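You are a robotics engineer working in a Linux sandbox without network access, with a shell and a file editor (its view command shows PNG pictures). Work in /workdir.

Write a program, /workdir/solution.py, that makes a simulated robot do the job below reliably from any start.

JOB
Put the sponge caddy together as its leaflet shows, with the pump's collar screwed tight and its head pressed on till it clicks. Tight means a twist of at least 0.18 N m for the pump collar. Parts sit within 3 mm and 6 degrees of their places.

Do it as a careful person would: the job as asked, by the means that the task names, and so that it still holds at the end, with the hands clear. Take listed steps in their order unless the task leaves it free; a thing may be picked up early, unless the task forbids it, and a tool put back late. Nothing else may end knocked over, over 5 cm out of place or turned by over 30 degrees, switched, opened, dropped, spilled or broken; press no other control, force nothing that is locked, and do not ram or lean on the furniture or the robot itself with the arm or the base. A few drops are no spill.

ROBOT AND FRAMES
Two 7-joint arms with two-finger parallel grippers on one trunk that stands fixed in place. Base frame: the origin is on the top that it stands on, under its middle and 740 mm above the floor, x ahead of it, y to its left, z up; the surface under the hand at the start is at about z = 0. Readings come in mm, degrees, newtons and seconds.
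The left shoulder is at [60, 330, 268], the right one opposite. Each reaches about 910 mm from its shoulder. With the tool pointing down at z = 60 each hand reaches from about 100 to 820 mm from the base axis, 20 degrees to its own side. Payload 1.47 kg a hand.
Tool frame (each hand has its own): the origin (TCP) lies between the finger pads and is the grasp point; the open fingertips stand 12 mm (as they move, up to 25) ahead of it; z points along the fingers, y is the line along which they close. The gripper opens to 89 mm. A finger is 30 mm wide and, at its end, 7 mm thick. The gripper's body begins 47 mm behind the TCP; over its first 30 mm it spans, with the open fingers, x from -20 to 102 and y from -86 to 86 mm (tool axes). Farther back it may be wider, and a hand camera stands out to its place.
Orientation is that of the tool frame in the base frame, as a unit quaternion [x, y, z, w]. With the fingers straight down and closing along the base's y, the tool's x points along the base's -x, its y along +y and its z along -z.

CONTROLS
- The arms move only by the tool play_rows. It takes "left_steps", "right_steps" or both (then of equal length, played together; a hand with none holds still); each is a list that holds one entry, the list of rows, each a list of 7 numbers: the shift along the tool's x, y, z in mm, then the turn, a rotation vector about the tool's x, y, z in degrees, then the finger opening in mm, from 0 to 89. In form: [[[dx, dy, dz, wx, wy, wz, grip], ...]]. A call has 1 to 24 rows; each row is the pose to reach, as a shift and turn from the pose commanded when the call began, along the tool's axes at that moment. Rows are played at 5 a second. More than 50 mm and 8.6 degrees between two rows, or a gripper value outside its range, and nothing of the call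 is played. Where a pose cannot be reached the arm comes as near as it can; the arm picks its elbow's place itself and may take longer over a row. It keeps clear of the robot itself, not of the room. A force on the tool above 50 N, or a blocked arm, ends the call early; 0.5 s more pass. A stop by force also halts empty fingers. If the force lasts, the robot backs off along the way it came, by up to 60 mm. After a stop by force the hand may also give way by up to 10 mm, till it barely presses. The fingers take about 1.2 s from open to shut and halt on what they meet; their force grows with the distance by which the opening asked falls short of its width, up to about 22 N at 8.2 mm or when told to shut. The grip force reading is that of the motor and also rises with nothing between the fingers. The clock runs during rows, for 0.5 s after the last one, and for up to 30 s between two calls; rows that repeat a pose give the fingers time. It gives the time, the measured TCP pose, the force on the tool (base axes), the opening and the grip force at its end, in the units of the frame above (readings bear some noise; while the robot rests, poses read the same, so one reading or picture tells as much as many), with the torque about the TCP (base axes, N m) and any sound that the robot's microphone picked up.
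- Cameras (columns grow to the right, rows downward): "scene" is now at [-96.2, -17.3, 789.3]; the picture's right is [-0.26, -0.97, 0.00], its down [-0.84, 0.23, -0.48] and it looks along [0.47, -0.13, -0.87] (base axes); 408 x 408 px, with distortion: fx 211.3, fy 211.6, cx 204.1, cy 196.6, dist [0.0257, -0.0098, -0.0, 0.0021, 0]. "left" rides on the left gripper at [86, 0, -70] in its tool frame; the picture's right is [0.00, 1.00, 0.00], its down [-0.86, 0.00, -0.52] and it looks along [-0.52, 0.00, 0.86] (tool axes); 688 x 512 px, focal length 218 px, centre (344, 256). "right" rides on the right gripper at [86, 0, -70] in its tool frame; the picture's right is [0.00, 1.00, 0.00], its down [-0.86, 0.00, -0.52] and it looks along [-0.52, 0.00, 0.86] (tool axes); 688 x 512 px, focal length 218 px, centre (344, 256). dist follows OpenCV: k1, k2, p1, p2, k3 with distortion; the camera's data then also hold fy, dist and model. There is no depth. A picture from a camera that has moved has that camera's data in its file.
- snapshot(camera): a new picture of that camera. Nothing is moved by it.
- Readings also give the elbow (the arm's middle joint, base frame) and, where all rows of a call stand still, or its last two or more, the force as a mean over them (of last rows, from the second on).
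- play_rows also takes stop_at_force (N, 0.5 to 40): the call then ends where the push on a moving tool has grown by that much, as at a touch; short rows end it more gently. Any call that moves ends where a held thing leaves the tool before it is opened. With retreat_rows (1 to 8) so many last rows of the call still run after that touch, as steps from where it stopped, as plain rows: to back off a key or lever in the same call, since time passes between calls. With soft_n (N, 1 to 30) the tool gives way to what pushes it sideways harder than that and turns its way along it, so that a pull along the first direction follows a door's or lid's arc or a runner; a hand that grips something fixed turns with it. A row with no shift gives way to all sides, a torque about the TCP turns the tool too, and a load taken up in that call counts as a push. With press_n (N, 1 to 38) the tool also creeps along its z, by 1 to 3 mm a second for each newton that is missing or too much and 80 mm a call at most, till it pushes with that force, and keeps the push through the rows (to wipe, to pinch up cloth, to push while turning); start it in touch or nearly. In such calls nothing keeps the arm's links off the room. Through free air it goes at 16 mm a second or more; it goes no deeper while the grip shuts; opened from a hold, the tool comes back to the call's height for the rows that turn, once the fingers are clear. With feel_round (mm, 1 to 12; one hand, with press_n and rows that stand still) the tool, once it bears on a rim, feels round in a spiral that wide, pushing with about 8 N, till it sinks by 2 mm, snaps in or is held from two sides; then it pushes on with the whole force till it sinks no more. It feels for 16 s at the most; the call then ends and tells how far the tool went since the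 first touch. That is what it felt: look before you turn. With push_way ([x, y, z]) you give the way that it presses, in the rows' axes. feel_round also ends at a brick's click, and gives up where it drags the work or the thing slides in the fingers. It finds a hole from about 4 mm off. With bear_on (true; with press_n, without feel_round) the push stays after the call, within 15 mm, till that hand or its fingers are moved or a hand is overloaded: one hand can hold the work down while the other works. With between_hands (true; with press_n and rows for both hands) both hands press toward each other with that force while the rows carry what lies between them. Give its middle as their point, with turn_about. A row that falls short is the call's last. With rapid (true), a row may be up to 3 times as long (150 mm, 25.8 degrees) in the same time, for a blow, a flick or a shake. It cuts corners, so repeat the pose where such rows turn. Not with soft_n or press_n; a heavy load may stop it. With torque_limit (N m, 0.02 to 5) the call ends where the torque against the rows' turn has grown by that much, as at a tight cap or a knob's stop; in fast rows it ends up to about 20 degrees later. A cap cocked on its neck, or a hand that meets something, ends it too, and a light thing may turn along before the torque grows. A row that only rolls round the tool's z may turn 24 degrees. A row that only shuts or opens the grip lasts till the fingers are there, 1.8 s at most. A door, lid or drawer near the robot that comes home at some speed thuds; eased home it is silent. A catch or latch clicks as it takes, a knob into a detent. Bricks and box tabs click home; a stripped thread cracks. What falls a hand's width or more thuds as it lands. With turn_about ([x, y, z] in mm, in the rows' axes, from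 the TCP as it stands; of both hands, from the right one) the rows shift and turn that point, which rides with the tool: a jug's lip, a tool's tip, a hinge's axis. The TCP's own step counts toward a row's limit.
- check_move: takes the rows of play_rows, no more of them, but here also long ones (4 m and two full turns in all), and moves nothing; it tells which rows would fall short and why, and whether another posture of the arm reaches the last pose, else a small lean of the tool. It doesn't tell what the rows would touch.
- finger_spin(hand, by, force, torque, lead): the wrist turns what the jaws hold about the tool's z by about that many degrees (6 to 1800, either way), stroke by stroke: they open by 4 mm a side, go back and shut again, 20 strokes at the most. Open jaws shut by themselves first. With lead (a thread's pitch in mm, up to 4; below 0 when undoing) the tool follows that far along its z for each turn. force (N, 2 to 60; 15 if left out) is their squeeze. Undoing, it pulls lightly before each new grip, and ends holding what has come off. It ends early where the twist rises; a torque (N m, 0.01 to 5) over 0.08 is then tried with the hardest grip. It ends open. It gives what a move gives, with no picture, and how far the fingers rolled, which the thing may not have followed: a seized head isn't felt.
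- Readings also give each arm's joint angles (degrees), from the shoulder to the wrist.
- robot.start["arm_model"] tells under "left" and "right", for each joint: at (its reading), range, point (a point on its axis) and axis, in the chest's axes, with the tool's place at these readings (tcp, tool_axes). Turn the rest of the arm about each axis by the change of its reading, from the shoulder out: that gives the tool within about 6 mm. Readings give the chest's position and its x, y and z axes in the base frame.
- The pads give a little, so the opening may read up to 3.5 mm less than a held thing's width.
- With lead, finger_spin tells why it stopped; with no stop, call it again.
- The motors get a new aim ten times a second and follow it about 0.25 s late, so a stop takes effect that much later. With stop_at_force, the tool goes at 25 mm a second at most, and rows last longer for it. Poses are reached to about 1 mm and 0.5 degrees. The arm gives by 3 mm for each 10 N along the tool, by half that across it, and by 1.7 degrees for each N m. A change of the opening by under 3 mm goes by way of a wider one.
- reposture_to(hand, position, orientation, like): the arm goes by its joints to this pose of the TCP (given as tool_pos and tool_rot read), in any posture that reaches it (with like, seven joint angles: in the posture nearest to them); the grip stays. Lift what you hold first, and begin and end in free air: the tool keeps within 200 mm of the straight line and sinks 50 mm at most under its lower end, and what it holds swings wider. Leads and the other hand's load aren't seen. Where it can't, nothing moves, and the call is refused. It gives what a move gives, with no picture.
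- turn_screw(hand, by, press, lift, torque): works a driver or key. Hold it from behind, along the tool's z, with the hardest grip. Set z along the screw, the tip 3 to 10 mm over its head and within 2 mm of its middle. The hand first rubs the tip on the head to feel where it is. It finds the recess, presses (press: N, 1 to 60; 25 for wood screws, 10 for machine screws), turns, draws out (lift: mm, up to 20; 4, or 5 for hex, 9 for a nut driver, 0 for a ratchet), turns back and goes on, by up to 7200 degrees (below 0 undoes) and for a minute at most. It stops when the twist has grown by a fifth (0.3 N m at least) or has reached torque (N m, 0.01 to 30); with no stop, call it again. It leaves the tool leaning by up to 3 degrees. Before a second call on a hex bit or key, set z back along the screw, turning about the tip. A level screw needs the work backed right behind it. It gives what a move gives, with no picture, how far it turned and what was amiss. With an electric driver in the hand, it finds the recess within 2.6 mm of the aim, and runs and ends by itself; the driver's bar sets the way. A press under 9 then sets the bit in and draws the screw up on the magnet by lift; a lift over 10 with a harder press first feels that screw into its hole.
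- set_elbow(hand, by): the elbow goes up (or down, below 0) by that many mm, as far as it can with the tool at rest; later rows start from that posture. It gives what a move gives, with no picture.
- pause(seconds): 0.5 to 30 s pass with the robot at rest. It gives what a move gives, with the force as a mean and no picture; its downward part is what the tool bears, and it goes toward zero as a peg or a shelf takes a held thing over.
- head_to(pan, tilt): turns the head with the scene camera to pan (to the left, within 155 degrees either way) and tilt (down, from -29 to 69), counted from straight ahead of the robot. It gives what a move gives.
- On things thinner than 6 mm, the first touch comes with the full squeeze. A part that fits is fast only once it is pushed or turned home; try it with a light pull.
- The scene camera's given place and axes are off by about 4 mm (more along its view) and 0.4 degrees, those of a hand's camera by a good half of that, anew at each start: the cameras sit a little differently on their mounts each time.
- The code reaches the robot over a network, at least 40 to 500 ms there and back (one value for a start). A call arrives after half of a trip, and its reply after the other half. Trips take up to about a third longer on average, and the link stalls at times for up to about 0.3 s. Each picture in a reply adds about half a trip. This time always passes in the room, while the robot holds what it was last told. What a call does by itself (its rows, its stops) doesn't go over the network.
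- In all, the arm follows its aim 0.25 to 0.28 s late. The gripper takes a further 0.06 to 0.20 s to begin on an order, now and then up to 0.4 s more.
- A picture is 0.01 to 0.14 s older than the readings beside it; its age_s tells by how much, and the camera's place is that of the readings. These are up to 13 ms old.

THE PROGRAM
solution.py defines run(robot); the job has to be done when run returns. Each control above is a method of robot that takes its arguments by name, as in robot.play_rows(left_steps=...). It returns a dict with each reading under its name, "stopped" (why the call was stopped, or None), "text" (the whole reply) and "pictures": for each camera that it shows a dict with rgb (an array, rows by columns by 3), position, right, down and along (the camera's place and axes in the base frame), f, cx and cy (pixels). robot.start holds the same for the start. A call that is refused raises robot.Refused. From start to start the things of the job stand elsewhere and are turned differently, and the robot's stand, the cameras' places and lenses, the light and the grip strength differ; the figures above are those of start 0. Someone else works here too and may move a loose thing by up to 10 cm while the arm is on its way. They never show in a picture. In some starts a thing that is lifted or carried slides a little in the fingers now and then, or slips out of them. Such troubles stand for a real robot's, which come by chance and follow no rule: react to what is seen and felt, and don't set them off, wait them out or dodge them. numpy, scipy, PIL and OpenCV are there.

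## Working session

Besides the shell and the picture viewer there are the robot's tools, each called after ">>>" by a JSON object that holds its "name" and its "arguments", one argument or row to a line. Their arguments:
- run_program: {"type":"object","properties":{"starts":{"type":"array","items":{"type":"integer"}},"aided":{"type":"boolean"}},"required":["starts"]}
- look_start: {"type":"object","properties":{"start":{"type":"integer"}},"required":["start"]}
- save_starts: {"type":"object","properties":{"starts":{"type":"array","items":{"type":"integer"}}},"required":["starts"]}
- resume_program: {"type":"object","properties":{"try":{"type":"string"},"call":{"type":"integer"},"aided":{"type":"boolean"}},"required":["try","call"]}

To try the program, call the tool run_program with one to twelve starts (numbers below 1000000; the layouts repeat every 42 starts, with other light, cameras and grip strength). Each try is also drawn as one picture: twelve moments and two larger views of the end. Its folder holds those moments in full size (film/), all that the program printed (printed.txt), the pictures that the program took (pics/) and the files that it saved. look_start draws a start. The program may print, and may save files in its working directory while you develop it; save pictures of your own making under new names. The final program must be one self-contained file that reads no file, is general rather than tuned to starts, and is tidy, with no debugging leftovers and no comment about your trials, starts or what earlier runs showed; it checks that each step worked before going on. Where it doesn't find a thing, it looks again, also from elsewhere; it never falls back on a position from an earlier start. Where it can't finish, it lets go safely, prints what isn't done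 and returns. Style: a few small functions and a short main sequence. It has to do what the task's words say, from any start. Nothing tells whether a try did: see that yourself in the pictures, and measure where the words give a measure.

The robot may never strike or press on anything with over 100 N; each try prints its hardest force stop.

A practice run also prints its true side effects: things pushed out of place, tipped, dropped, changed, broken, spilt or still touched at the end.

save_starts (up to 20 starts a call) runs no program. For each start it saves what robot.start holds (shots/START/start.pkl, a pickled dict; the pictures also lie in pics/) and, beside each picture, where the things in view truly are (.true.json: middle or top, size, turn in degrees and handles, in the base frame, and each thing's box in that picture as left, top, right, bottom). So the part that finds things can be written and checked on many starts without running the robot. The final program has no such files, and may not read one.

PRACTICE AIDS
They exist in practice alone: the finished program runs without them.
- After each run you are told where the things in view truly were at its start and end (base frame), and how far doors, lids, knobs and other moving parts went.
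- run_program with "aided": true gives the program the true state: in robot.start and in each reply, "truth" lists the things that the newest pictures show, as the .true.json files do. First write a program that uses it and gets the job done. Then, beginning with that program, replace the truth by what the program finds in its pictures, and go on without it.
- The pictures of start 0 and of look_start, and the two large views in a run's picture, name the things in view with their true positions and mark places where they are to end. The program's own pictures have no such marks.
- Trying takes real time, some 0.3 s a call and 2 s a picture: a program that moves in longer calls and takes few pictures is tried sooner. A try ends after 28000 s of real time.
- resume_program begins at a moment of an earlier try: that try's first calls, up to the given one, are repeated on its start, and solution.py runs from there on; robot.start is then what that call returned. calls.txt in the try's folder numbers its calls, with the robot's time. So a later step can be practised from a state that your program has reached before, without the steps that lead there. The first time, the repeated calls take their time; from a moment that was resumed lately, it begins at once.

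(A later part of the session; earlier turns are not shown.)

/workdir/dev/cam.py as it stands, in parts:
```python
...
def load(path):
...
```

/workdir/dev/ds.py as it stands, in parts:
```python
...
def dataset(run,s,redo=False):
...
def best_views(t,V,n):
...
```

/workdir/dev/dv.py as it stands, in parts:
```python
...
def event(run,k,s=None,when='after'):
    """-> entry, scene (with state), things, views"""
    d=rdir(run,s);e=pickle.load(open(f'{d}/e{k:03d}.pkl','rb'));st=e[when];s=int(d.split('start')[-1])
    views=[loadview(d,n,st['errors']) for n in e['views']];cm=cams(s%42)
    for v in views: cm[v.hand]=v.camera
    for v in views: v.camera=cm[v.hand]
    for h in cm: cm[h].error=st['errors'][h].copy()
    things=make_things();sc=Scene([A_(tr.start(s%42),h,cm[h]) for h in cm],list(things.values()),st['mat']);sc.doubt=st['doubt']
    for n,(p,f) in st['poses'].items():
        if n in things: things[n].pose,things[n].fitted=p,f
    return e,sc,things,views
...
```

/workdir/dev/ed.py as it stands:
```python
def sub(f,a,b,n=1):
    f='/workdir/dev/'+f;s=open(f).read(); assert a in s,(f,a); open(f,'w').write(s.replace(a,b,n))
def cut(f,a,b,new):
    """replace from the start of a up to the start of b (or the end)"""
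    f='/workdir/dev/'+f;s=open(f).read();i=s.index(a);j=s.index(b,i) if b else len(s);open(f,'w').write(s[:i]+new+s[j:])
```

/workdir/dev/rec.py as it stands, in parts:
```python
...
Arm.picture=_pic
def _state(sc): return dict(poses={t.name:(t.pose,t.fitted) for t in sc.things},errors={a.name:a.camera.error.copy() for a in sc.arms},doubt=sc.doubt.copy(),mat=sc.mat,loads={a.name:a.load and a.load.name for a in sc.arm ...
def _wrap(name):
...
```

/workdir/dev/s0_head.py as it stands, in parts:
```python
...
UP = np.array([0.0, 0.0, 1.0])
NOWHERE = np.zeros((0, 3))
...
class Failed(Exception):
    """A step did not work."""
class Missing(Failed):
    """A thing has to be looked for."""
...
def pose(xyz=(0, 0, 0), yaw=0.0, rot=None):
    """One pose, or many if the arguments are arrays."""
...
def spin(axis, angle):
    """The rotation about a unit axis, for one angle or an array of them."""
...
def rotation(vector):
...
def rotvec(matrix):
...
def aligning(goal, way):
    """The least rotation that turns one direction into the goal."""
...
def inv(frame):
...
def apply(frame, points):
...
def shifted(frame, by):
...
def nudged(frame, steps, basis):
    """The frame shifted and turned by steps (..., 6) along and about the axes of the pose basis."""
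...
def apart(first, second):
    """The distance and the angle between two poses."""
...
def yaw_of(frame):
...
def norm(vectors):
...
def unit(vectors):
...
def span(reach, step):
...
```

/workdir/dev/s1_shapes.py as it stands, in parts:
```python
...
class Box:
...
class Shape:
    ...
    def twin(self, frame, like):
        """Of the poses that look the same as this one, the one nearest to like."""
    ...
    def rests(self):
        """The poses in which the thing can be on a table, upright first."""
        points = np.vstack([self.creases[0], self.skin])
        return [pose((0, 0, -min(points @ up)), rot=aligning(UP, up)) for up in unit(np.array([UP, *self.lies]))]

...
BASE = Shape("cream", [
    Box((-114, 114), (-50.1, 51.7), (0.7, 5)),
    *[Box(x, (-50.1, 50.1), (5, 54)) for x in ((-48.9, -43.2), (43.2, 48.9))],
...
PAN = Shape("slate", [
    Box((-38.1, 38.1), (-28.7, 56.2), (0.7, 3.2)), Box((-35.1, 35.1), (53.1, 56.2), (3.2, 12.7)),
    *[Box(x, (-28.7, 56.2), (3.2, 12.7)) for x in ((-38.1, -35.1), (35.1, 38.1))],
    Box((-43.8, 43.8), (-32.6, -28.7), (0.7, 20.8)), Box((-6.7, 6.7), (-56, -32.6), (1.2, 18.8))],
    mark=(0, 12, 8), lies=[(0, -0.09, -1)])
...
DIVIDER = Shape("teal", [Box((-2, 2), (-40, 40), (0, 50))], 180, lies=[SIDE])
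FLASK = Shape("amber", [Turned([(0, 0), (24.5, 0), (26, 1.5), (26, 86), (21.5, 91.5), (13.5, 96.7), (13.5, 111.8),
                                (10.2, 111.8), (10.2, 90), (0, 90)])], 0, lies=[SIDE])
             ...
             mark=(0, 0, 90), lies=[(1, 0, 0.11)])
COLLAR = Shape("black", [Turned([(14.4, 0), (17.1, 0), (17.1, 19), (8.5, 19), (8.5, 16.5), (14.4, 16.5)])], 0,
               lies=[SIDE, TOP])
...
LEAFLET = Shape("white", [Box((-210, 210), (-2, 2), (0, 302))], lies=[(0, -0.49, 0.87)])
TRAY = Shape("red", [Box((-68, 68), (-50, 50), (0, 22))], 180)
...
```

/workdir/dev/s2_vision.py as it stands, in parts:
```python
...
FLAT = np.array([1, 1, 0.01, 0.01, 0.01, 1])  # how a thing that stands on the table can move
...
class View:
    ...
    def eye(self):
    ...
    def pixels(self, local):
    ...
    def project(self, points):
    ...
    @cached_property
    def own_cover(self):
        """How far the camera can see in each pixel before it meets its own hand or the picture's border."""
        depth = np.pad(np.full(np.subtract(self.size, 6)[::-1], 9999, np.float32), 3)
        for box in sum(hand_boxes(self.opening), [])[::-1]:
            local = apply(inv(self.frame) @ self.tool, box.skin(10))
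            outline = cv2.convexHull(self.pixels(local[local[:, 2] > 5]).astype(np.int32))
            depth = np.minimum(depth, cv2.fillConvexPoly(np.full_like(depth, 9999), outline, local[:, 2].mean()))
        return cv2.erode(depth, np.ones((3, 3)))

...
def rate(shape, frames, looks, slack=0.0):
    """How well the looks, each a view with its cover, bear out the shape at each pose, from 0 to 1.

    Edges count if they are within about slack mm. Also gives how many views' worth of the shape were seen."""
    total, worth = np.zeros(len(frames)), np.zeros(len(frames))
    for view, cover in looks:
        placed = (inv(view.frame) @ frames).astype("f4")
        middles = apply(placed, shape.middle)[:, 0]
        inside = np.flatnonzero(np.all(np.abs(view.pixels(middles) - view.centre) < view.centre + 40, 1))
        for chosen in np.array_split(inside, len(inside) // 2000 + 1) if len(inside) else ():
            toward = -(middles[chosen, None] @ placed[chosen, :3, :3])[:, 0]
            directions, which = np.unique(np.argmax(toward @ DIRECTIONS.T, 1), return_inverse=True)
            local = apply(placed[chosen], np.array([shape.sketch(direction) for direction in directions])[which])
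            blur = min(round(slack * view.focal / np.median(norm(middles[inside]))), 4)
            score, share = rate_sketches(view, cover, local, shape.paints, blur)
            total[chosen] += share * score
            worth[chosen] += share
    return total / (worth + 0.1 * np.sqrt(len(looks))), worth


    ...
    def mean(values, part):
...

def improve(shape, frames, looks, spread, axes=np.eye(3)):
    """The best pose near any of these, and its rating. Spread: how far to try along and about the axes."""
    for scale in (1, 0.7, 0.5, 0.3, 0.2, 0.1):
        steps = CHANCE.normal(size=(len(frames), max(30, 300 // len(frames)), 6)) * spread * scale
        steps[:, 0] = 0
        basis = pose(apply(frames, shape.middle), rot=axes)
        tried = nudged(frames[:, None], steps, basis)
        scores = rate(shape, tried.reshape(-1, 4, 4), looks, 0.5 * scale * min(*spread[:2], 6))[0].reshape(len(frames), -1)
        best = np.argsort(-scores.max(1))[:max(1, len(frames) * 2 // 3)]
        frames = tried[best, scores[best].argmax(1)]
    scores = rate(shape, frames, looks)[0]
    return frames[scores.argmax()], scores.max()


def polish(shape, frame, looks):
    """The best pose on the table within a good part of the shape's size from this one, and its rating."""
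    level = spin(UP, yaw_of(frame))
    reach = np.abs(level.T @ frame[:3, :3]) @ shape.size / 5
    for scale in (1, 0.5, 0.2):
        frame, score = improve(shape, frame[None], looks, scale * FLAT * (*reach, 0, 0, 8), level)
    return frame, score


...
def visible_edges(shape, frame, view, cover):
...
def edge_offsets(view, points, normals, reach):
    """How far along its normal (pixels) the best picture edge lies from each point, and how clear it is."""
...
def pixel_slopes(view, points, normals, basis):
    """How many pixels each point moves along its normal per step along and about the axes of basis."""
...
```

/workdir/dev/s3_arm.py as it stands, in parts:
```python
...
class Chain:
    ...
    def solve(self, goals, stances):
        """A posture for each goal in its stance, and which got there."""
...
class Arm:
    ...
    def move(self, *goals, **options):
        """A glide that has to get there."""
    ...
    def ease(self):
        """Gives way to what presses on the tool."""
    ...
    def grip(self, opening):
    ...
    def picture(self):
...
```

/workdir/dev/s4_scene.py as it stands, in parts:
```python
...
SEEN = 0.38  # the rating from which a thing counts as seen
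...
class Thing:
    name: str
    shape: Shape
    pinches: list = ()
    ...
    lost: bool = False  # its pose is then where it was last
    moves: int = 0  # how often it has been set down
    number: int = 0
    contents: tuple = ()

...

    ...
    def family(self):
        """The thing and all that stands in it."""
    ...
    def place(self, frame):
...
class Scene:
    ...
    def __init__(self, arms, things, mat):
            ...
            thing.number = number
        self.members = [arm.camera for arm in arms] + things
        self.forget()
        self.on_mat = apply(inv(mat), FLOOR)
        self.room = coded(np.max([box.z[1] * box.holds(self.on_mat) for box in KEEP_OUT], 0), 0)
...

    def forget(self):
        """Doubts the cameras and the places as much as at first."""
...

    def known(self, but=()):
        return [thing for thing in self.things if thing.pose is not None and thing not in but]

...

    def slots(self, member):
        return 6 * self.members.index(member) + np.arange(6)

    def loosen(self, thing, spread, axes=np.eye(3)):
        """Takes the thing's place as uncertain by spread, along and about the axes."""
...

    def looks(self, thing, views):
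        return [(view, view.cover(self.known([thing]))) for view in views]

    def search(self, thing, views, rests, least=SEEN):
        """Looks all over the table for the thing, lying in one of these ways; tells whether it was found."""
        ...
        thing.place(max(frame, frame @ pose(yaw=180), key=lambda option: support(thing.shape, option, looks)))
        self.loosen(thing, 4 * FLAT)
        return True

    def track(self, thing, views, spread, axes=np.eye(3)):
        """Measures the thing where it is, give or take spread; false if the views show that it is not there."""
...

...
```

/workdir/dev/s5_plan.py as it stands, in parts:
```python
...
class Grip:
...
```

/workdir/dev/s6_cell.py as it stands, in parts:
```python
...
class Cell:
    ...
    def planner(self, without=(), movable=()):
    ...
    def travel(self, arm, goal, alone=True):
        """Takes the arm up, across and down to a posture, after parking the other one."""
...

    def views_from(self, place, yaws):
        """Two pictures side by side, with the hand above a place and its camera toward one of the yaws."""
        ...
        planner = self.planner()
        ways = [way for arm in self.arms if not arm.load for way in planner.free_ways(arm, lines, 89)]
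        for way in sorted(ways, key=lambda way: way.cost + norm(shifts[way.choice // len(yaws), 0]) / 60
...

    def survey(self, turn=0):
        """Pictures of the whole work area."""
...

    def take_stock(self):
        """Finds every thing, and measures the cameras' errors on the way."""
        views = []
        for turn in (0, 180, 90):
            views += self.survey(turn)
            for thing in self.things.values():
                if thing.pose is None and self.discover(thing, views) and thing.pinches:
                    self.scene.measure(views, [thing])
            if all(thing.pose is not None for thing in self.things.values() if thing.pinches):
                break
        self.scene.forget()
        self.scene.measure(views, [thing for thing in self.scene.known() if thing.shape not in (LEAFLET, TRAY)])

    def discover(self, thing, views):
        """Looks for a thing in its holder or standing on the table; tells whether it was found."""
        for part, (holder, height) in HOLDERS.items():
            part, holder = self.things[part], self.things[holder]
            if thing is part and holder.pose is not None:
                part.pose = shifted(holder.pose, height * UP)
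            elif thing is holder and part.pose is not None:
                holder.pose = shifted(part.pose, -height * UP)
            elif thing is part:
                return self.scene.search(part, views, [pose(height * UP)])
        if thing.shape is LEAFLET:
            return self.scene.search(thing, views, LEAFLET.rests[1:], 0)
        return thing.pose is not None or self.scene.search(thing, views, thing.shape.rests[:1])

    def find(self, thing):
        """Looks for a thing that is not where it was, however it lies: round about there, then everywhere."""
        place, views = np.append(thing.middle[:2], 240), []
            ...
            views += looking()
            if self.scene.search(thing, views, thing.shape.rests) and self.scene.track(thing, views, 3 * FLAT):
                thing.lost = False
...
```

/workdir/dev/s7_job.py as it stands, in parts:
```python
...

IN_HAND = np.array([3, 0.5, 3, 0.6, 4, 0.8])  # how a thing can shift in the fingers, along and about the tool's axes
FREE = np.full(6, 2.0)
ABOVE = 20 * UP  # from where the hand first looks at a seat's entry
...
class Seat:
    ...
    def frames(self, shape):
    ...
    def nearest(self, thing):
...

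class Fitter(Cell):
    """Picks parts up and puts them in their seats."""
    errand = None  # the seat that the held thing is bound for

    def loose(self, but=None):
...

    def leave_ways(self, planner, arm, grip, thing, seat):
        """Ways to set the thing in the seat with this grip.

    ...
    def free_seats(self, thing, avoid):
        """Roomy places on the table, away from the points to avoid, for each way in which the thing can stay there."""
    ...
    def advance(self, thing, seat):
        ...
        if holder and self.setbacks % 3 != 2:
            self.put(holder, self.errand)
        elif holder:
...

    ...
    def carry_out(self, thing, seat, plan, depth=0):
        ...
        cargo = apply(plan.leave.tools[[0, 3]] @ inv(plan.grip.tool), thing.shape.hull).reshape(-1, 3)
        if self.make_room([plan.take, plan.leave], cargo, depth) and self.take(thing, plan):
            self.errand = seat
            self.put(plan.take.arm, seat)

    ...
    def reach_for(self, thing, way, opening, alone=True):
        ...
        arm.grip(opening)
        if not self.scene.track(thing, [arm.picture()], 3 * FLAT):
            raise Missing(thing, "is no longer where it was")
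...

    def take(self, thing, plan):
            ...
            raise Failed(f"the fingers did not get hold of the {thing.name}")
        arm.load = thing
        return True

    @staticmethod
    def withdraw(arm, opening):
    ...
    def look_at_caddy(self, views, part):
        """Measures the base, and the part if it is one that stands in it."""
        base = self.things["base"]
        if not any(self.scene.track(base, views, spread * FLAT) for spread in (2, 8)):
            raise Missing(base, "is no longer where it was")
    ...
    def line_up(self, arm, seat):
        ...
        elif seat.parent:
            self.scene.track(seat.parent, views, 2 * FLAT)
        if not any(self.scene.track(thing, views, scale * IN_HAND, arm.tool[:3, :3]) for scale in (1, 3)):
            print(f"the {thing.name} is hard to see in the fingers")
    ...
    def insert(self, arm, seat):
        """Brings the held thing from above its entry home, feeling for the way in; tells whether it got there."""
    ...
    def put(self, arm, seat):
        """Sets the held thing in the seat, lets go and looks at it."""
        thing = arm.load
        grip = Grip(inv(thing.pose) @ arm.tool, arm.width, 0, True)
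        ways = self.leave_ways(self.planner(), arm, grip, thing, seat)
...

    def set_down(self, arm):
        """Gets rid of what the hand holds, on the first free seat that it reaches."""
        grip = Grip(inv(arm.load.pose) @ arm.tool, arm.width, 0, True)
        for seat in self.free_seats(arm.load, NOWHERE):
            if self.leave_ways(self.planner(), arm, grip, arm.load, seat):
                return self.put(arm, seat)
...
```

View /workdir/dev/a.png

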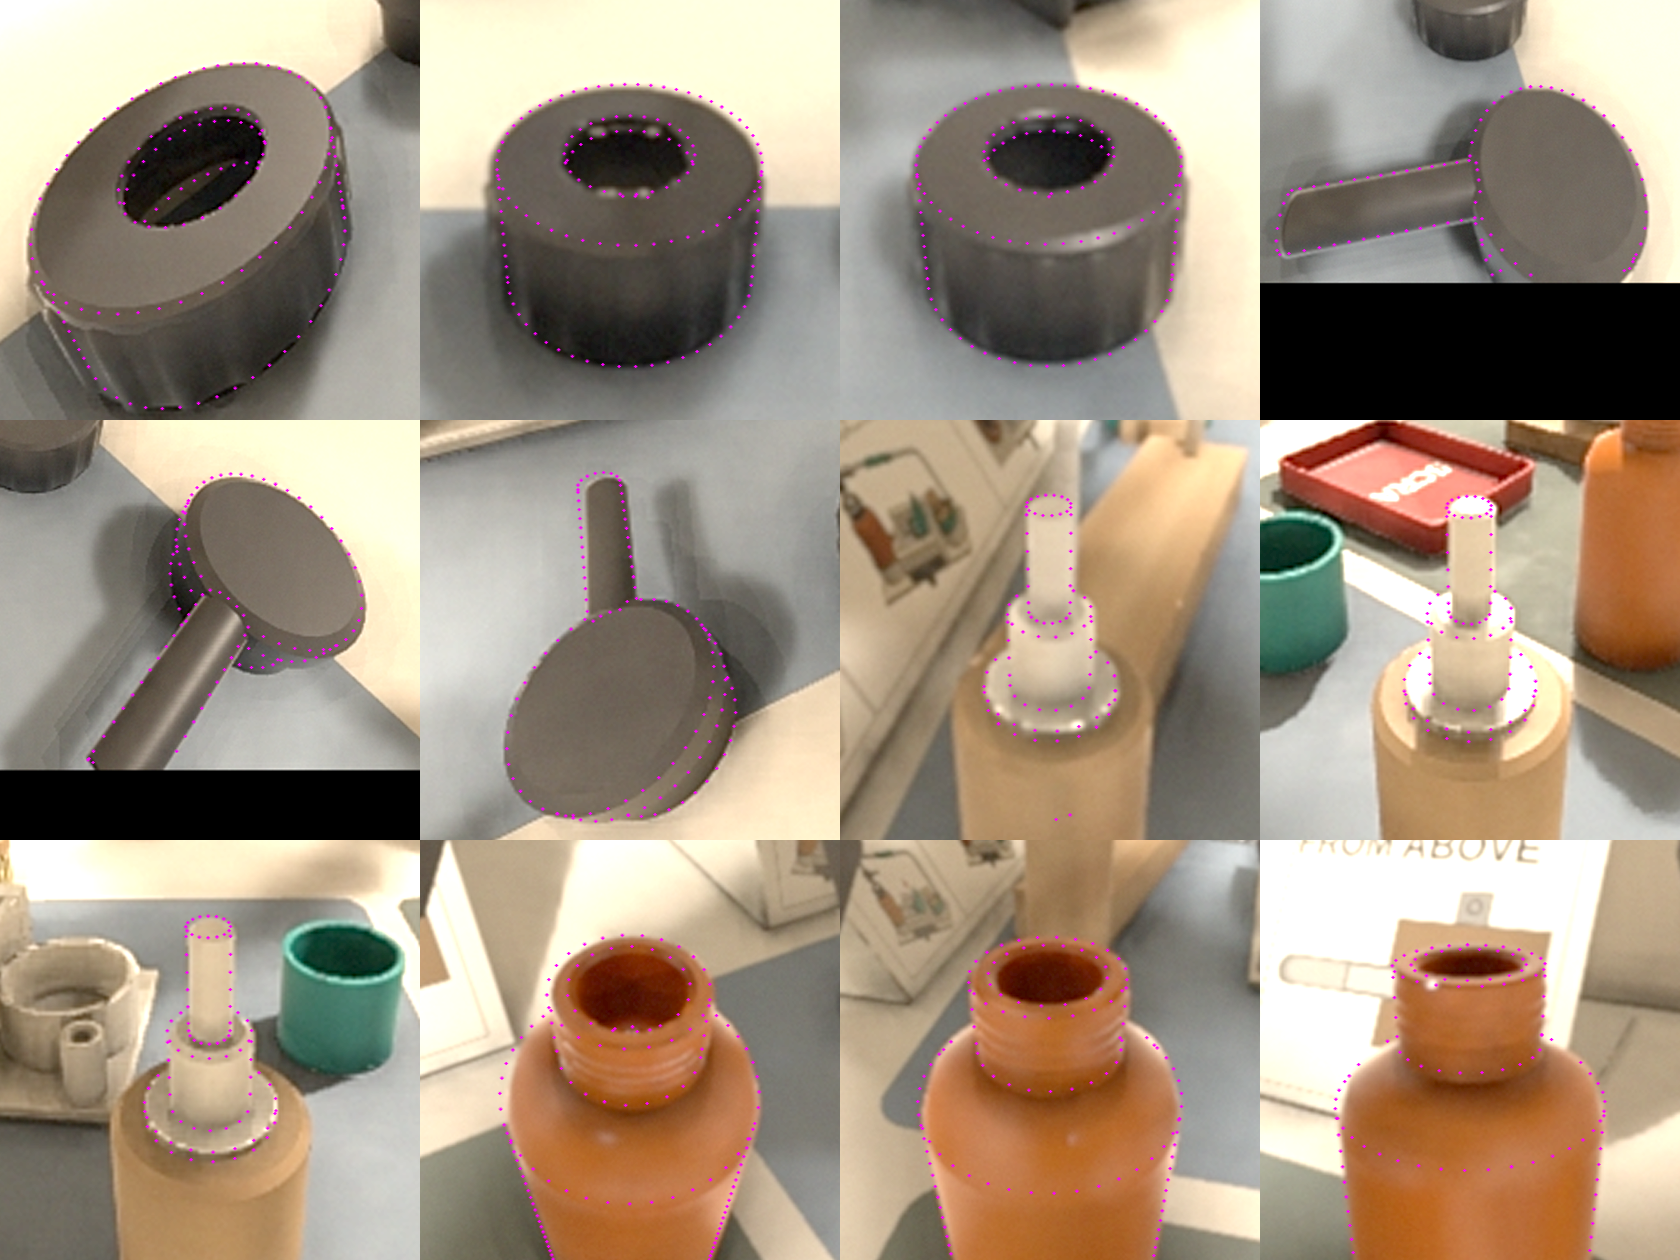

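```bash
cd /workdir/dev; python3 - <<'E'
from ed import *
sub('s1_shapes.py','(26, 86), (21.5, 91.5), (13.5, 96.7)','(26, 85.5), (22, 91.5), (13.5, 96.5)')
sub('s1_shapes.py','(17.1, 0), (17.1, 19), (8.5, 19)','(17.5, 0), (17.5, 17.6), (16.8, 19), (8.5, 19)')
sub('s1_shapes.py','(-50.1, 51.7), (0.7, 5))','(-50.1, 51.7), (1.3, 5))')
cut('s1_shapes.py','    Box((-38.1, 38.1), (-28.7, 56.2)','    Box((-43.8','''    Box((-38.1, 38.1), (-28.7, 55), (0.7, 3.2)), Box((-35.1, 35.1), (52.7, 55), (3.2, 12.7)),
    *[Box(x, (-28.7, 55), (3.2, 12.7)) for x in ((-38.1, -35.1), (35.1, 38.1))], Box((-37.5, 37.5), (55, 56.5), (2.4, 10.9)),
''')
# shapes stand with z=0 on the table whatever their rounded feet
sub('s1_shapes.py','''        return [pose((0, 0, -min(points @ up)), rot=aligning(UP, up)) for up in unit(np.array([UP, *self.lies]))]''',
'''        return [np.eye(4)] + [pose((0, 0, -min(points @ unit(up))), rot=aligning(UP, up)) for up in np.array(self.lies)]''')
sub('s2_vision.py','''        inside = np.flatnonzero(np.all(np.abs(view.pixels(middles) - view.centre) < view.centre + 40, 1))
''','''        margins = 0.3 * norm(shape.size) * view.focal / norm(middles)[:, None]
        inside = np.flatnonzero(np.all(np.abs(view.pixels(middles) - view.centre) < view.centre + margins, 1))
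''')
cut('s4_scene.py','        self.members = [arm.camera','        self.on_mat','')
cut('s4_scene.py','    def forget(self)','    def known(','')
cut('s4_scene.py','    def slots(self','    def looks(','')
sub('s4_scene.py','        self.loosen(thing, 4 * FLAT)\n','')
cut('s4_scene.py','    def track(self',None,'''    def track(self, thing, views, spread, basis=None):
        """Measures the thing where it is; false if the views show that it is not there.

        It should be off by no more than spread, along and about the axes of basis, but is tried farther off too."""
        looks, expected, found = self.looks(thing, views), thing.pose, []
        basis = pose(thing.middle) if basis is None else basis
        worth = rate(thing.shape, expected[None], looks)[1][0]
        print("  track", thing.name, f"worth {worth:.2f}", end=" ")  # dbg
        if worth < 0.15:
            print()  # dbg
            return True
        for scale in (0, 2, 6):
            thing.place(improve(thing.shape, expected[None], looks, scale * spread, basis)[0] if scale else expected)
            fit = measure({thing: looks}, {thing: (max(scale, 1) * spread, basis)}, (1.5, 1, 0.7, 0.5, 0.5))
            found.append((fit * (1 - 0.07 * np.sqrt(scale)), thing.pose))
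        fit, frame = max(found, key=lambda entry: entry[0])
        score = rate(thing.shape, frame[None], looks)[0][0] * (worth + 0.1) / worth
        self.last = fit, score, [entry[0] for entry in found]  # dbg
        print(np.round([entry[0] for entry in found], 2), f"score {score:.2f}", (inv(basis) @ frame @ inv(expected) @ basis)[:3, 3].round(1), rotvec((inv(basis) @ frame @ inv(expected) @ basis)[:3, :3]).round(1))  # dbg
        seen = score > 1.1 * SEEN
        thing.place(frame if seen else expected)
        return seen

    def calibrate(self, views):
        """Measures the cameras' errors together with the places of the things."""
        things = [thing for thing in self.known() if thing.shape not in (LEAFLET, TRAY)]
        for reaches in ((8, 8, 6, 6, 4, 4), (3, 3, 2, 2, 1.4, 1, 0.7, 0.5)):
            doubts = {thing: (4 * FLAT + (0, 0, 0, 1, 1, 0) * np.array(thing.pose[2, 3] > 1), thing.pose) for thing in things}
            doubts.update({arm.camera: (np.repeat([3, 0.3], 3), None) for arm in self.arms})
            fit = measure({thing: self.looks(thing, views) for thing in things}, doubts, reaches)
            print("calibrated", round(fit, 2), [arm.camera.error.round(2).tolist() for arm in self.arms])  # dbg


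def measure(looks, doubts, reaches):
    """Moves things and corrects cameras till the edges fit the looks at each thing; tells how well, from 0 to 1.

    doubts: how far each may be off, along and about the axes of a pose. reaches: how far edges are sought, by rounds."""
    edges = [(thing, view, *visible_edges(thing.shape, thing.pose, view, cover))
             for thing in looks for view, cover in looks[thing]]
    slots = {member: 6 * number + np.arange(6) for number, member in enumerate(doubts)}
    firmness = np.concatenate([spread for spread, _ in doubts.values()]) ** -2.0
    moved = np.zeros(len(firmness))
    for reach in reaches:
        certainty, pull, fits = np.diag(firmness), -firmness * moved, [np.zeros(10)]
        for thing, view, points, ways in (entry for entry in edges if len(entry[2]) > 10):
            points, ahead = apply(thing.pose, points), apply(thing.pose, points + ways)
            normals = unit((view.project(ahead) - view.project(points))[:, ::-1] * (1, -1))
            offsets, weights, fit = edge_misfit(view, points, normals, reach)
            slopes, used = pixel_slopes(view, points, normals, doubts[thing][1]), slots[thing]
            if view.camera in slots:
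                slopes = np.hstack([slopes, -pixel_slopes(view, points, normals, view.frame)])
                used = np.append(used, slots[view.camera])
            certainty[np.ix_(used, used)] += slopes.T @ (slopes * weights[:, None])
            pull[used] += slopes.T @ (weights * offsets)
            fits.append(fit)
        steps = np.linalg.solve(certainty, pull)
        moved += steps
        for member, (_, basis) in doubts.items():
            if member in looks:
                member.place(nudged(member.pose, steps[slots[member]], basis))
            else:
                member.error += steps[slots[member]]
    return np.concatenate(fits).mean()


def edge_misfit(view, points, normals, reach):
    """How many pixels off each edge point is, how much that counts, and how well it fits, from 0 to 1."""
    scale = view.focal / np.median(apply(inv(view.frame), points)[:, 2])
    reach, blur = min(1 + reach * scale, 9), 0.25 + 0.25 * scale
    offsets, clearness = edge_offsets(view, points, normals, reach)
    weights = np.square(clearness / (1 + np.square(offsets / (0.35 * reach))))
    return offsets, weights * 30 / (30 + weights.sum()) / blur ** 2, clearness * np.exp(-0.5 * np.square(offsets / blur))
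''')
sub('s2_vision.py','''def improve(shape, frames, looks, spread, axes=np.eye(3)):
    """The best pose near any of these, and its rating. Spread: how far to try along and about the axes."""''','''def improve(shape, frames, looks, spread, basis=None):
    """The best pose near any of these, and its rating. Spread: how far to try along and about the axes of basis."""''')
sub('s2_vision.py','''        basis = pose(apply(frames, shape.middle), rot=axes)
        tried = nudged(frames[:, None], steps, basis)''','''        tried = nudged(frames[:, None], steps, pose(apply(frames, shape.middle)) if basis is None else basis)''')
cut('s2_vision.py','    level = spin(UP, yaw_of(frame))','    return frame, score','''    level = pose(apply(frame, shape.middle)[0], yaw_of(frame))
    reach = np.abs(inv(level) @ frame)[:3, :3] @ shape.size / 5
    for scale in (1, 0.5, 0.2):
        frame, score = improve(shape, frame[None], looks, scale * FLAT * (*reach, 0, 0, 8), level)
''')
sub('rec.py',"doubt=sc.doubt.copy(),","")
sub('dv.py',";sc.doubt=st['doubt']","")
E
cat > t20.py <<'E'
"""calibration from few views; tracking from wrong priors"""
from ds import *
import io,contextlib
s=int(sys.argv[1]);sc,th,V,f=dataset(24,s)
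E={a.name:a.camera.error.copy() for a in sc.arms};P={t.name:t.pose for t in sc.known()}
rng=np.random.default_rng(1)
if sys.argv[2]=='cal':
    for k in range(4):
        sub=V[:8]+[v for h in('left','right') for v in rng.choice([v for v in V[8:] if v.hand==h and v.eye[2]>140],5,replace=False)]
        for a in sc.arms: a.camera.error=E[a.name]+rng.normal(size=6)*np.repeat([2.5,.25],3)
        print('start',[(a.camera.error-E[a.name]).round(1).tolist() for a in sc.arms])
        for t in sc.known(): t.pose=nudged(P[t.name],rng.normal(size=6)*2*FLAT,P[t.name])
        t0=time.time()
        with contextlib.redirect_stdout(io.StringIO()): sc.calibrate(sub)
        print(round(time.time()-t0),[(a.camera.error-E[a.name]).round(2).tolist() for a in sc.arms],[t.name for t in sc.known() if t.pinches and norm((t.pose-P[t.name])[:3,3])>1])
        for v in V: v.kept={};v.__dict__.pop('own_cover',None)
else:
    for t in sc.known():
        if not t.pinches: continue
        out=[]
        for d in (0,3,7,14,30):
            r=[]
            for v in best_views(t,V,6):
                a=rng.uniform(0,6.3);t.pose=nudged(P[t.name],np.array([d*np.cos(a),d*np.sin(a),0,0,0,rng.normal()*min(d,20)*.4]),P[t.name])
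                with contextlib.redirect_stdout(io.StringIO()): ok=sc.track(t,[v],1.5*FLAT)
                e=norm((t.pose-P[t.name])[:3,3]);r.append((ok,e,*sc.last[:2]));t.pose=P[t.name]
            r=np.array(r);g=(r[:,0]>0)&(r[:,1]<1.5);b=(r[:,0]>0)&~g
            out.append(f"{d}: {g.sum()}ok"+(f" e{r[g,1].max():.1f} f{r[g,2].min():.2f} s{r[g,3].min():.2f}" if g.any() and d==0 else '')+(f" BAD{[(round(x[1]),round(x[2],2),round(x[3],2)) for x in r[b].tolist()]}" if b.any() else ''))
        print(t.name,' | '.join(out).replace('0.','.'))
        for v in V: v.kept={}
E
export OMP_NUM_THREADS=1; python3 t20.py 21 cal > /tmp/a & python3 t20.py 21 trk; wait; cat /tmp/a
```

```text
flask 0: 6ok e.8 f.54 s.59 | 3: 6ok | 7: 6ok | 14: 6ok | 30: 6ok
pot 0: 6ok e.5 f.55 s.57 | 3: 6ok | 7: 6ok | 14: 6ok | 30: 6ok
rail 0: 6ok e.7 f.51 s.48 | 3: 6ok | 7: 6ok | 14: 6ok | 30: 4ok
pump 0: 6ok e.5 f.39 s.52 | 3: 4ok BAD[(2, .51, .52), (2, .49, .52)] | 7: 6ok | 14: 6ok | 30: 6ok
base 0: 6ok e.5 f.52 s.56 | 3: 6ok | 7: 6ok | 14: 6ok | 30: 6ok
divider 0: 6ok e.7 f.45 s.54 | 3: 4ok BAD[(2, .44, .61), (4, .35, .57)] | 7: 4ok BAD[(2, .44, .6), (4, .32, .59)] | 14: 5ok BAD[(2, .4, .61)] | 30: 3ok BAD[(2, .4, .61), (4, .27, .56)]
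brush 0: 6ok e.5 f.41 s.58 | 3: 6ok | 7: 6ok | 14: 6ok | 30: 6ok
pan 0: 6ok e.7 f.52 s.62 | 3: 6ok | 7: 6ok | 14: 6ok | 30: 6ok
grid 0: 6ok e.4 f.55 s.54 | 3: 6ok | 7: 6ok | 14: 6ok | 30: 6ok
collar 0: 6ok e.6 f.48 s.56 | 3: 6ok | 7: 6ok | 14: 6ok | 30: 5ok
head 0: 5ok e.8 f.54 s.58 BAD[(2, .53, .66)] | 3: 5ok BAD[(2, .53, .66)] | 7: 5ok BAD[(2, .53, .66)] | 14: 5ok BAD[(2, .53, .65)] | 30: 3ok
start [[0.7, 0.1, 1.4, -0.2, -0.0, -0.1], [1.5, 0.1, -0.7, -0.2, -0.1, 0.0]]
16 [[-0.49, -0.32, -0.21, -0.05, 0.05, -0.02], [0.11, -0.05, 0.14, 0.01, -0.01, -0.01]] ['pump']
start [[-3.1, 1.5, -2.1, -0.1, -0.1, 0.1], [-1.0, 0.7, -0.4, -0.2, -0.1, -0.2]]
13 [[-0.24, -0.26, -0.07, -0.03, 0.01, 0.05], [0.14, -0.16, -0.06, -0.02, -0.02, -0.01]] ['pump', 'divider']
start [[-4.0, 4.5, -1.5, -0.4, 0.2, -0.1], [0.8, -0.8, -0.1, 0.1, -0.2, 0.2]]
15 [[0.31, 0.39, -0.6, -0.25, 0.05, -0.31], [-0.21, -0.12, 0.08, -0.01, 0.03, 0.03]] ['rail', 'pump', 'divider']
start [[1.7, 2.5, -1.8, -0.0, 0.0, 0.3], [1.8, -3.0, 1.1, 0.2, 0.5, -0.4]]
15 [[0.08, 0.62, 0.17, 0.06, 0.1, 0.13], [1.24, -0.33, 0.38, 0.13, -0.08, -0.11]] ['rail', 'pump', 'base', 'divider', 'pan', 'grid']
```

```bash
cd /workdir/dev; python3 - <<'E'
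from ed import *
sub('s4_scene.py','for reaches in ((8, 8, 6, 6, 4, 4), (3, 3, 2, 2, 1.4, 1, 0.7, 0.5)):','for reaches in (np.geomspace(9, 4, 10), np.geomspace(4, 1.5, 10), np.geomspace(1.5, 0.5, 6)):')
E
export OMP_NUM_THREADS=1; python3 t20.py 21 cal > /tmp/a & python3 t20.py 9 cal; wait; cat /tmp/a
```

```text
start [[0.7, 0.1, 1.4, -0.2, -0.0, -0.1], [1.5, 0.1, -0.7, -0.2, -0.1, 0.0]]
25 [[0.12, 0.48, 0.21, 0.12, -0.07, -0.1], [0.01, 0.13, 0.02, 0.03, 0.01, 0.03]] ['pump']
start [[-3.1, 1.5, -2.1, -0.1, -0.1, 0.1], [-1.0, 0.7, -0.4, -0.2, -0.1, -0.2]]
22 [[0.57, 0.24, 0.45, 0.04, -0.12, -0.09], [-0.0, -0.08, 0.07, 0.0, 0.01, 0.02]] ['pump']
start [[-4.0, 4.5, -1.5, -0.4, 0.2, -0.1], [0.8, -0.8, -0.1, 0.1, -0.2, 0.2]]
23 [[0.2, 0.12, 0.08, 0.07, -0.06, -0.12], [-0.16, 0.16, 0.13, 0.03, 0.03, 0.02]] ['rail', 'pump']
start [[1.7, 2.5, -1.8, -0.0, 0.0, 0.3], [1.8, -3.0, 1.1, 0.2, 0.5, -0.4]]
25 [[0.23, 0.23, 0.4, 0.03, -0.07, -0.12], [-0.11, 0.21, 0.13, 0.04, 0.03, 0.02]] ['pump']
start [[0.7, 0.1, 1.4, -0.2, -0.0, -0.1], [1.5, 0.1, -0.7, -0.2, -0.1, 0.0]]
29 [[-0.46, -0.31, -0.22, -0.05, 0.05, -0.02], [0.1, -0.02, 0.16, 0.01, -0.01, -0.01]] ['pump']
start [[-3.1, 1.5, -2.1, -0.1, -0.1, 0.1], [-1.0, 0.7, -0.4, -0.2, -0.1, -0.2]]
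22 [[-0.28, -0.22, -0.06, -0.01, 0.02, 0.05], [0.11, -0.14, -0.06, -0.01, -0.02, -0.01]] ['pump', 'divider']
start [[-4.0, 4.5, -1.5, -0.4, 0.2, -0.1], [0.8, -0.8, -0.1, 0.1, -0.2, 0.2]]
21 [[0.45, -0.25, -0.35, -0.01, 0.01, -0.07], [-0.16, -0.08, 0.0, -0.01, 0.02, 0.02]] ['rail', 'pump']
start [[1.7, 2.5, -1.8, -0.0, 0.0, 0.3], [1.8, -3.0, 1.1, 0.2, 0.5, -0.4]]
25 [[-0.27, -0.23, -0.09, -0.02, 0.01, 0.03], [-0.01, -0.27, 0.24, -0.02, -0.0, 0.01]] ['rail', 'pump']
```

```bash
cd /workdir/dev; python3 - <<'E'
from ed import *
sub('s4_scene.py','    moves: int = 0  # how often it has been set down\n','    moves: int = 0  # how often it has been set down\n    seat: object = None  # where it is bound, or was last put\n')
sub('s6_cell.py','def views_from(self, place, yaws):','def views_from(self, place, yaws, arms=None):')
sub('s6_cell.py','for arm in self.arms if not arm.load for way','for arm in arms or self.arms if not arm.load for way')
cut('s6_cell.py','    def take_stock','    def discover','''    def take_stock(self):
        """Finds every thing, and then measures the cameras' errors on them."""
        views = []
        for turn in (0, 180, 90):
            views += self.survey(turn)
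            for thing in self.things.values():
                if thing.pose is None:
                    self.discover(thing, views)
            absent = [thing.name for thing in self.things.values() if thing.pinches and thing.pose is None]
            if not absent:
                break
        else:
            raise Failed(f"not found: {', '.join(absent)}")
        for arm in (self.right, self.left):
            reach = (self.things["base"].middle - arm.chain.shoulder) * (1, 1, 0)
            place = arm.chain.shoulder * (1, 1, 0) + unit(reach) * np.clip(norm(reach), 300, 520) + 190 * UP
            for yaw in np.degrees(np.arctan2(reach[1], reach[0])) + np.array([-120, 0, 120]):
                views += self.views_from(place, yaw + span(20, 20), [arm])
        self.scene.calibrate(views)

''')
sub('s6_cell.py','''standing on the table; tells whether it was found."""''','''standing on the table."""''')
cut('s6_cell.py','        if thing.shape is LEAFLET:','    def find','''        if thing.shape is LEAFLET:
            self.scene.search(thing, views, LEAFLET.rests[1:], 0)
        elif thing.pose is None:
            self.scene.search(thing, views, thing.shape.rests[:1])

''')
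sub('s6_cell.py','self.scene.track(thing, views, 3 * FLAT)','self.scene.track(thing, views, 1.5 * FLAT)')
cut('s7_job.py','IN_HAND =','ABOVE =','''IN_HAND = np.array([1, 0.3, 0.8, 0.3, 1.2, 0.4])  # how a thing can shift in the fingers, along and about the tool's axes
FREE = np.full(6, 1.2)
''')
sub('s7_job.py','''    errand = None  # the seat that the held thing is bound for
''','')
sub('s7_job.py','self.put(holder, self.errand)','self.put(holder, holder.load.seat)')
sub('s7_job.py','            self.errand = seat\n','')
sub('s7_job.py','[arm.picture()], 3 * FLAT)','[arm.picture()], 1.5 * FLAT)')
sub('s7_job.py','''        arm.load = thing
        return True
''','''        squared = thing.shape.twin(inv(plan.grip.tool), inv(arm.tool) @ thing.pose)
        askew = inv(arm.tool) @ thing.pose @ inv(squared)
        thing.place(arm.tool @ pose(askew[:3, 3] * (1, 0, 1), rot=rotation(rotvec(askew[:3, :3]) * Y)) @ squared)
        arm.load = thing
        if thing.seat and thing.seat.parent:
            self.back_out(arm, thing.seat)
        return True

    @staticmethod
    def back_out(arm, seat):
        """Draws the held thing out of its seat the way it went in."""
        thing, shifts = arm.load, seat.shifts()
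        off = (thing.pose - seat.nearest(thing))[:3, 3]
        along = unit(shifts[-1]) * (off @ unit(shifts[-1]))
        if norm(off - along) < 12:
            arm.move(*shifted(arm.tool, [*shifts[::-1], shifts[0] + ABOVE] - along), step=10)
''')
sub('s7_job.py','if not any(self.scene.track(base, views, spread * FLAT) for spread in (2, 8)):','if not self.scene.track(base, views, (1, 1, 1, 1, 1, 0.5) * FLAT):')
sub('s7_job.py','self.scene.track(seat.parent, views, 2 * FLAT)','self.scene.track(seat.parent, views, 1.5 * FLAT)')
sub('s7_job.py','if not any(self.scene.track(thing, views, scale * IN_HAND, arm.tool[:3, :3]) for scale in (1, 3)):','if not self.scene.track(thing, views, IN_HAND, arm.tool):')
cut('s7_job.py','        thing = arm.load\n        grip = Grip(inv(thing','    def set_down','''        thing, grip = arm.load, held_grip(arm)
        thing.seat = seat
        ways = self.leave_ways(self.planner(), arm, grip, thing, seat)
        if not ways:
            raise Failed(f"the {thing.name} cannot be set there with this grip")
        self.travel(arm, ways[0].postures[-1])
        for _ in range(3):
            if self.insert(arm, seat):
                break
            self.back_out(arm, seat)
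        else:
            raise Failed(f"the {thing.name} does not go in")
        arm.ease()
        self.withdraw(arm, grip.opening)
        thing.place(seat.nearest(thing))
        thing.moves += 1
        views = [arm.picture()]
        if seat.parent in self.things["base"].family():
            self.inspect(thing, seat, views)
        elif not self.scene.track(thing, views, 1.5 * FLAT):
            raise Missing(thing, "did not stay where it was set down")

    def inspect(self, thing, seat, views):
        """Counts the thing as fitted if the views show it in its seat."""
        self.look_at_caddy(views, seat.parent)
        thing.place(seat.nearest(thing))
        seated = thing.pose
        if not self.scene.track(thing, views, FREE):
            raise Missing(thing, "is not seen in its seat")
        if norm(thing.middle - apply(seated, thing.shape.middle))[0] > 2.5 or apart(seated, thing.pose)[1] > 4.5:
            raise Failed(f"the {thing.name} does not sit right")
        thing.pose, thing.fitted = seated, True
        seat.parent.contents += (thing,)

''')
sub('s7_job.py','''        grip = Grip(inv(arm.load.pose) @ arm.tool, arm.width, 0, True)
        for seat in self.free_seats(arm.load, NOWHERE):
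            if self.leave_ways(self.planner(), arm, grip, arm.load, seat):''','''        for seat in self.free_seats(arm.load, NOWHERE):
            if self.leave_ways(self.planner(), arm, held_grip(arm), arm.load, seat):''')
sub('s7_job.py','class Fitter(Cell):','''def held_grip(arm):
    return Grip(inv(arm.load.pose) @ arm.tool, arm.width + 1, 0, True)


class Fitter(Cell):''')
sub('s7_job.py','''and self.take(thing, plan):
            self.put(plan.take.arm, seat)''','''and self.take(thing, plan):
            self.put(plan.take.arm, seat)''')
E
grep -n "def carry_out" -A8 s7_job.py | cut -c1-140; bash mk.sh rec.py; python3 off.py 2
```

```text
136:    def carry_out(self, thing, seat, plan, depth=0):
137-        print("plan", thing.name, plan.take.arm.name, f"grip {plan.grip.cost:.1f} cost {plan.cost:.1f}", *[(round(np.degrees(np.arccos(-
138-        cargo = apply(plan.leave.tools[[0, 3]] @ inv(plan.grip.tool), thing.shape.hull).reshape(-1, 3)
139-        if self.make_room([plan.take, plan.leave], cargo, depth) and self.take(thing, plan):
140-            self.put(plan.take.arm, seat)
141-
142-    def make_room(self, ways, cargo=NOWHERE, depth=0):
143-        """Tells whether the ways are free; if not, sets one thing aside that is in them."""
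144-        blockers = [thing for thing in self.loose() if any(way.blockers & thing.bit for way in ways)]
2 ok  17s 432 maxcost 6.1 ['SITES2', 'MOVED', 'pan>pan', 'pan>flask', 'pan>head']
```

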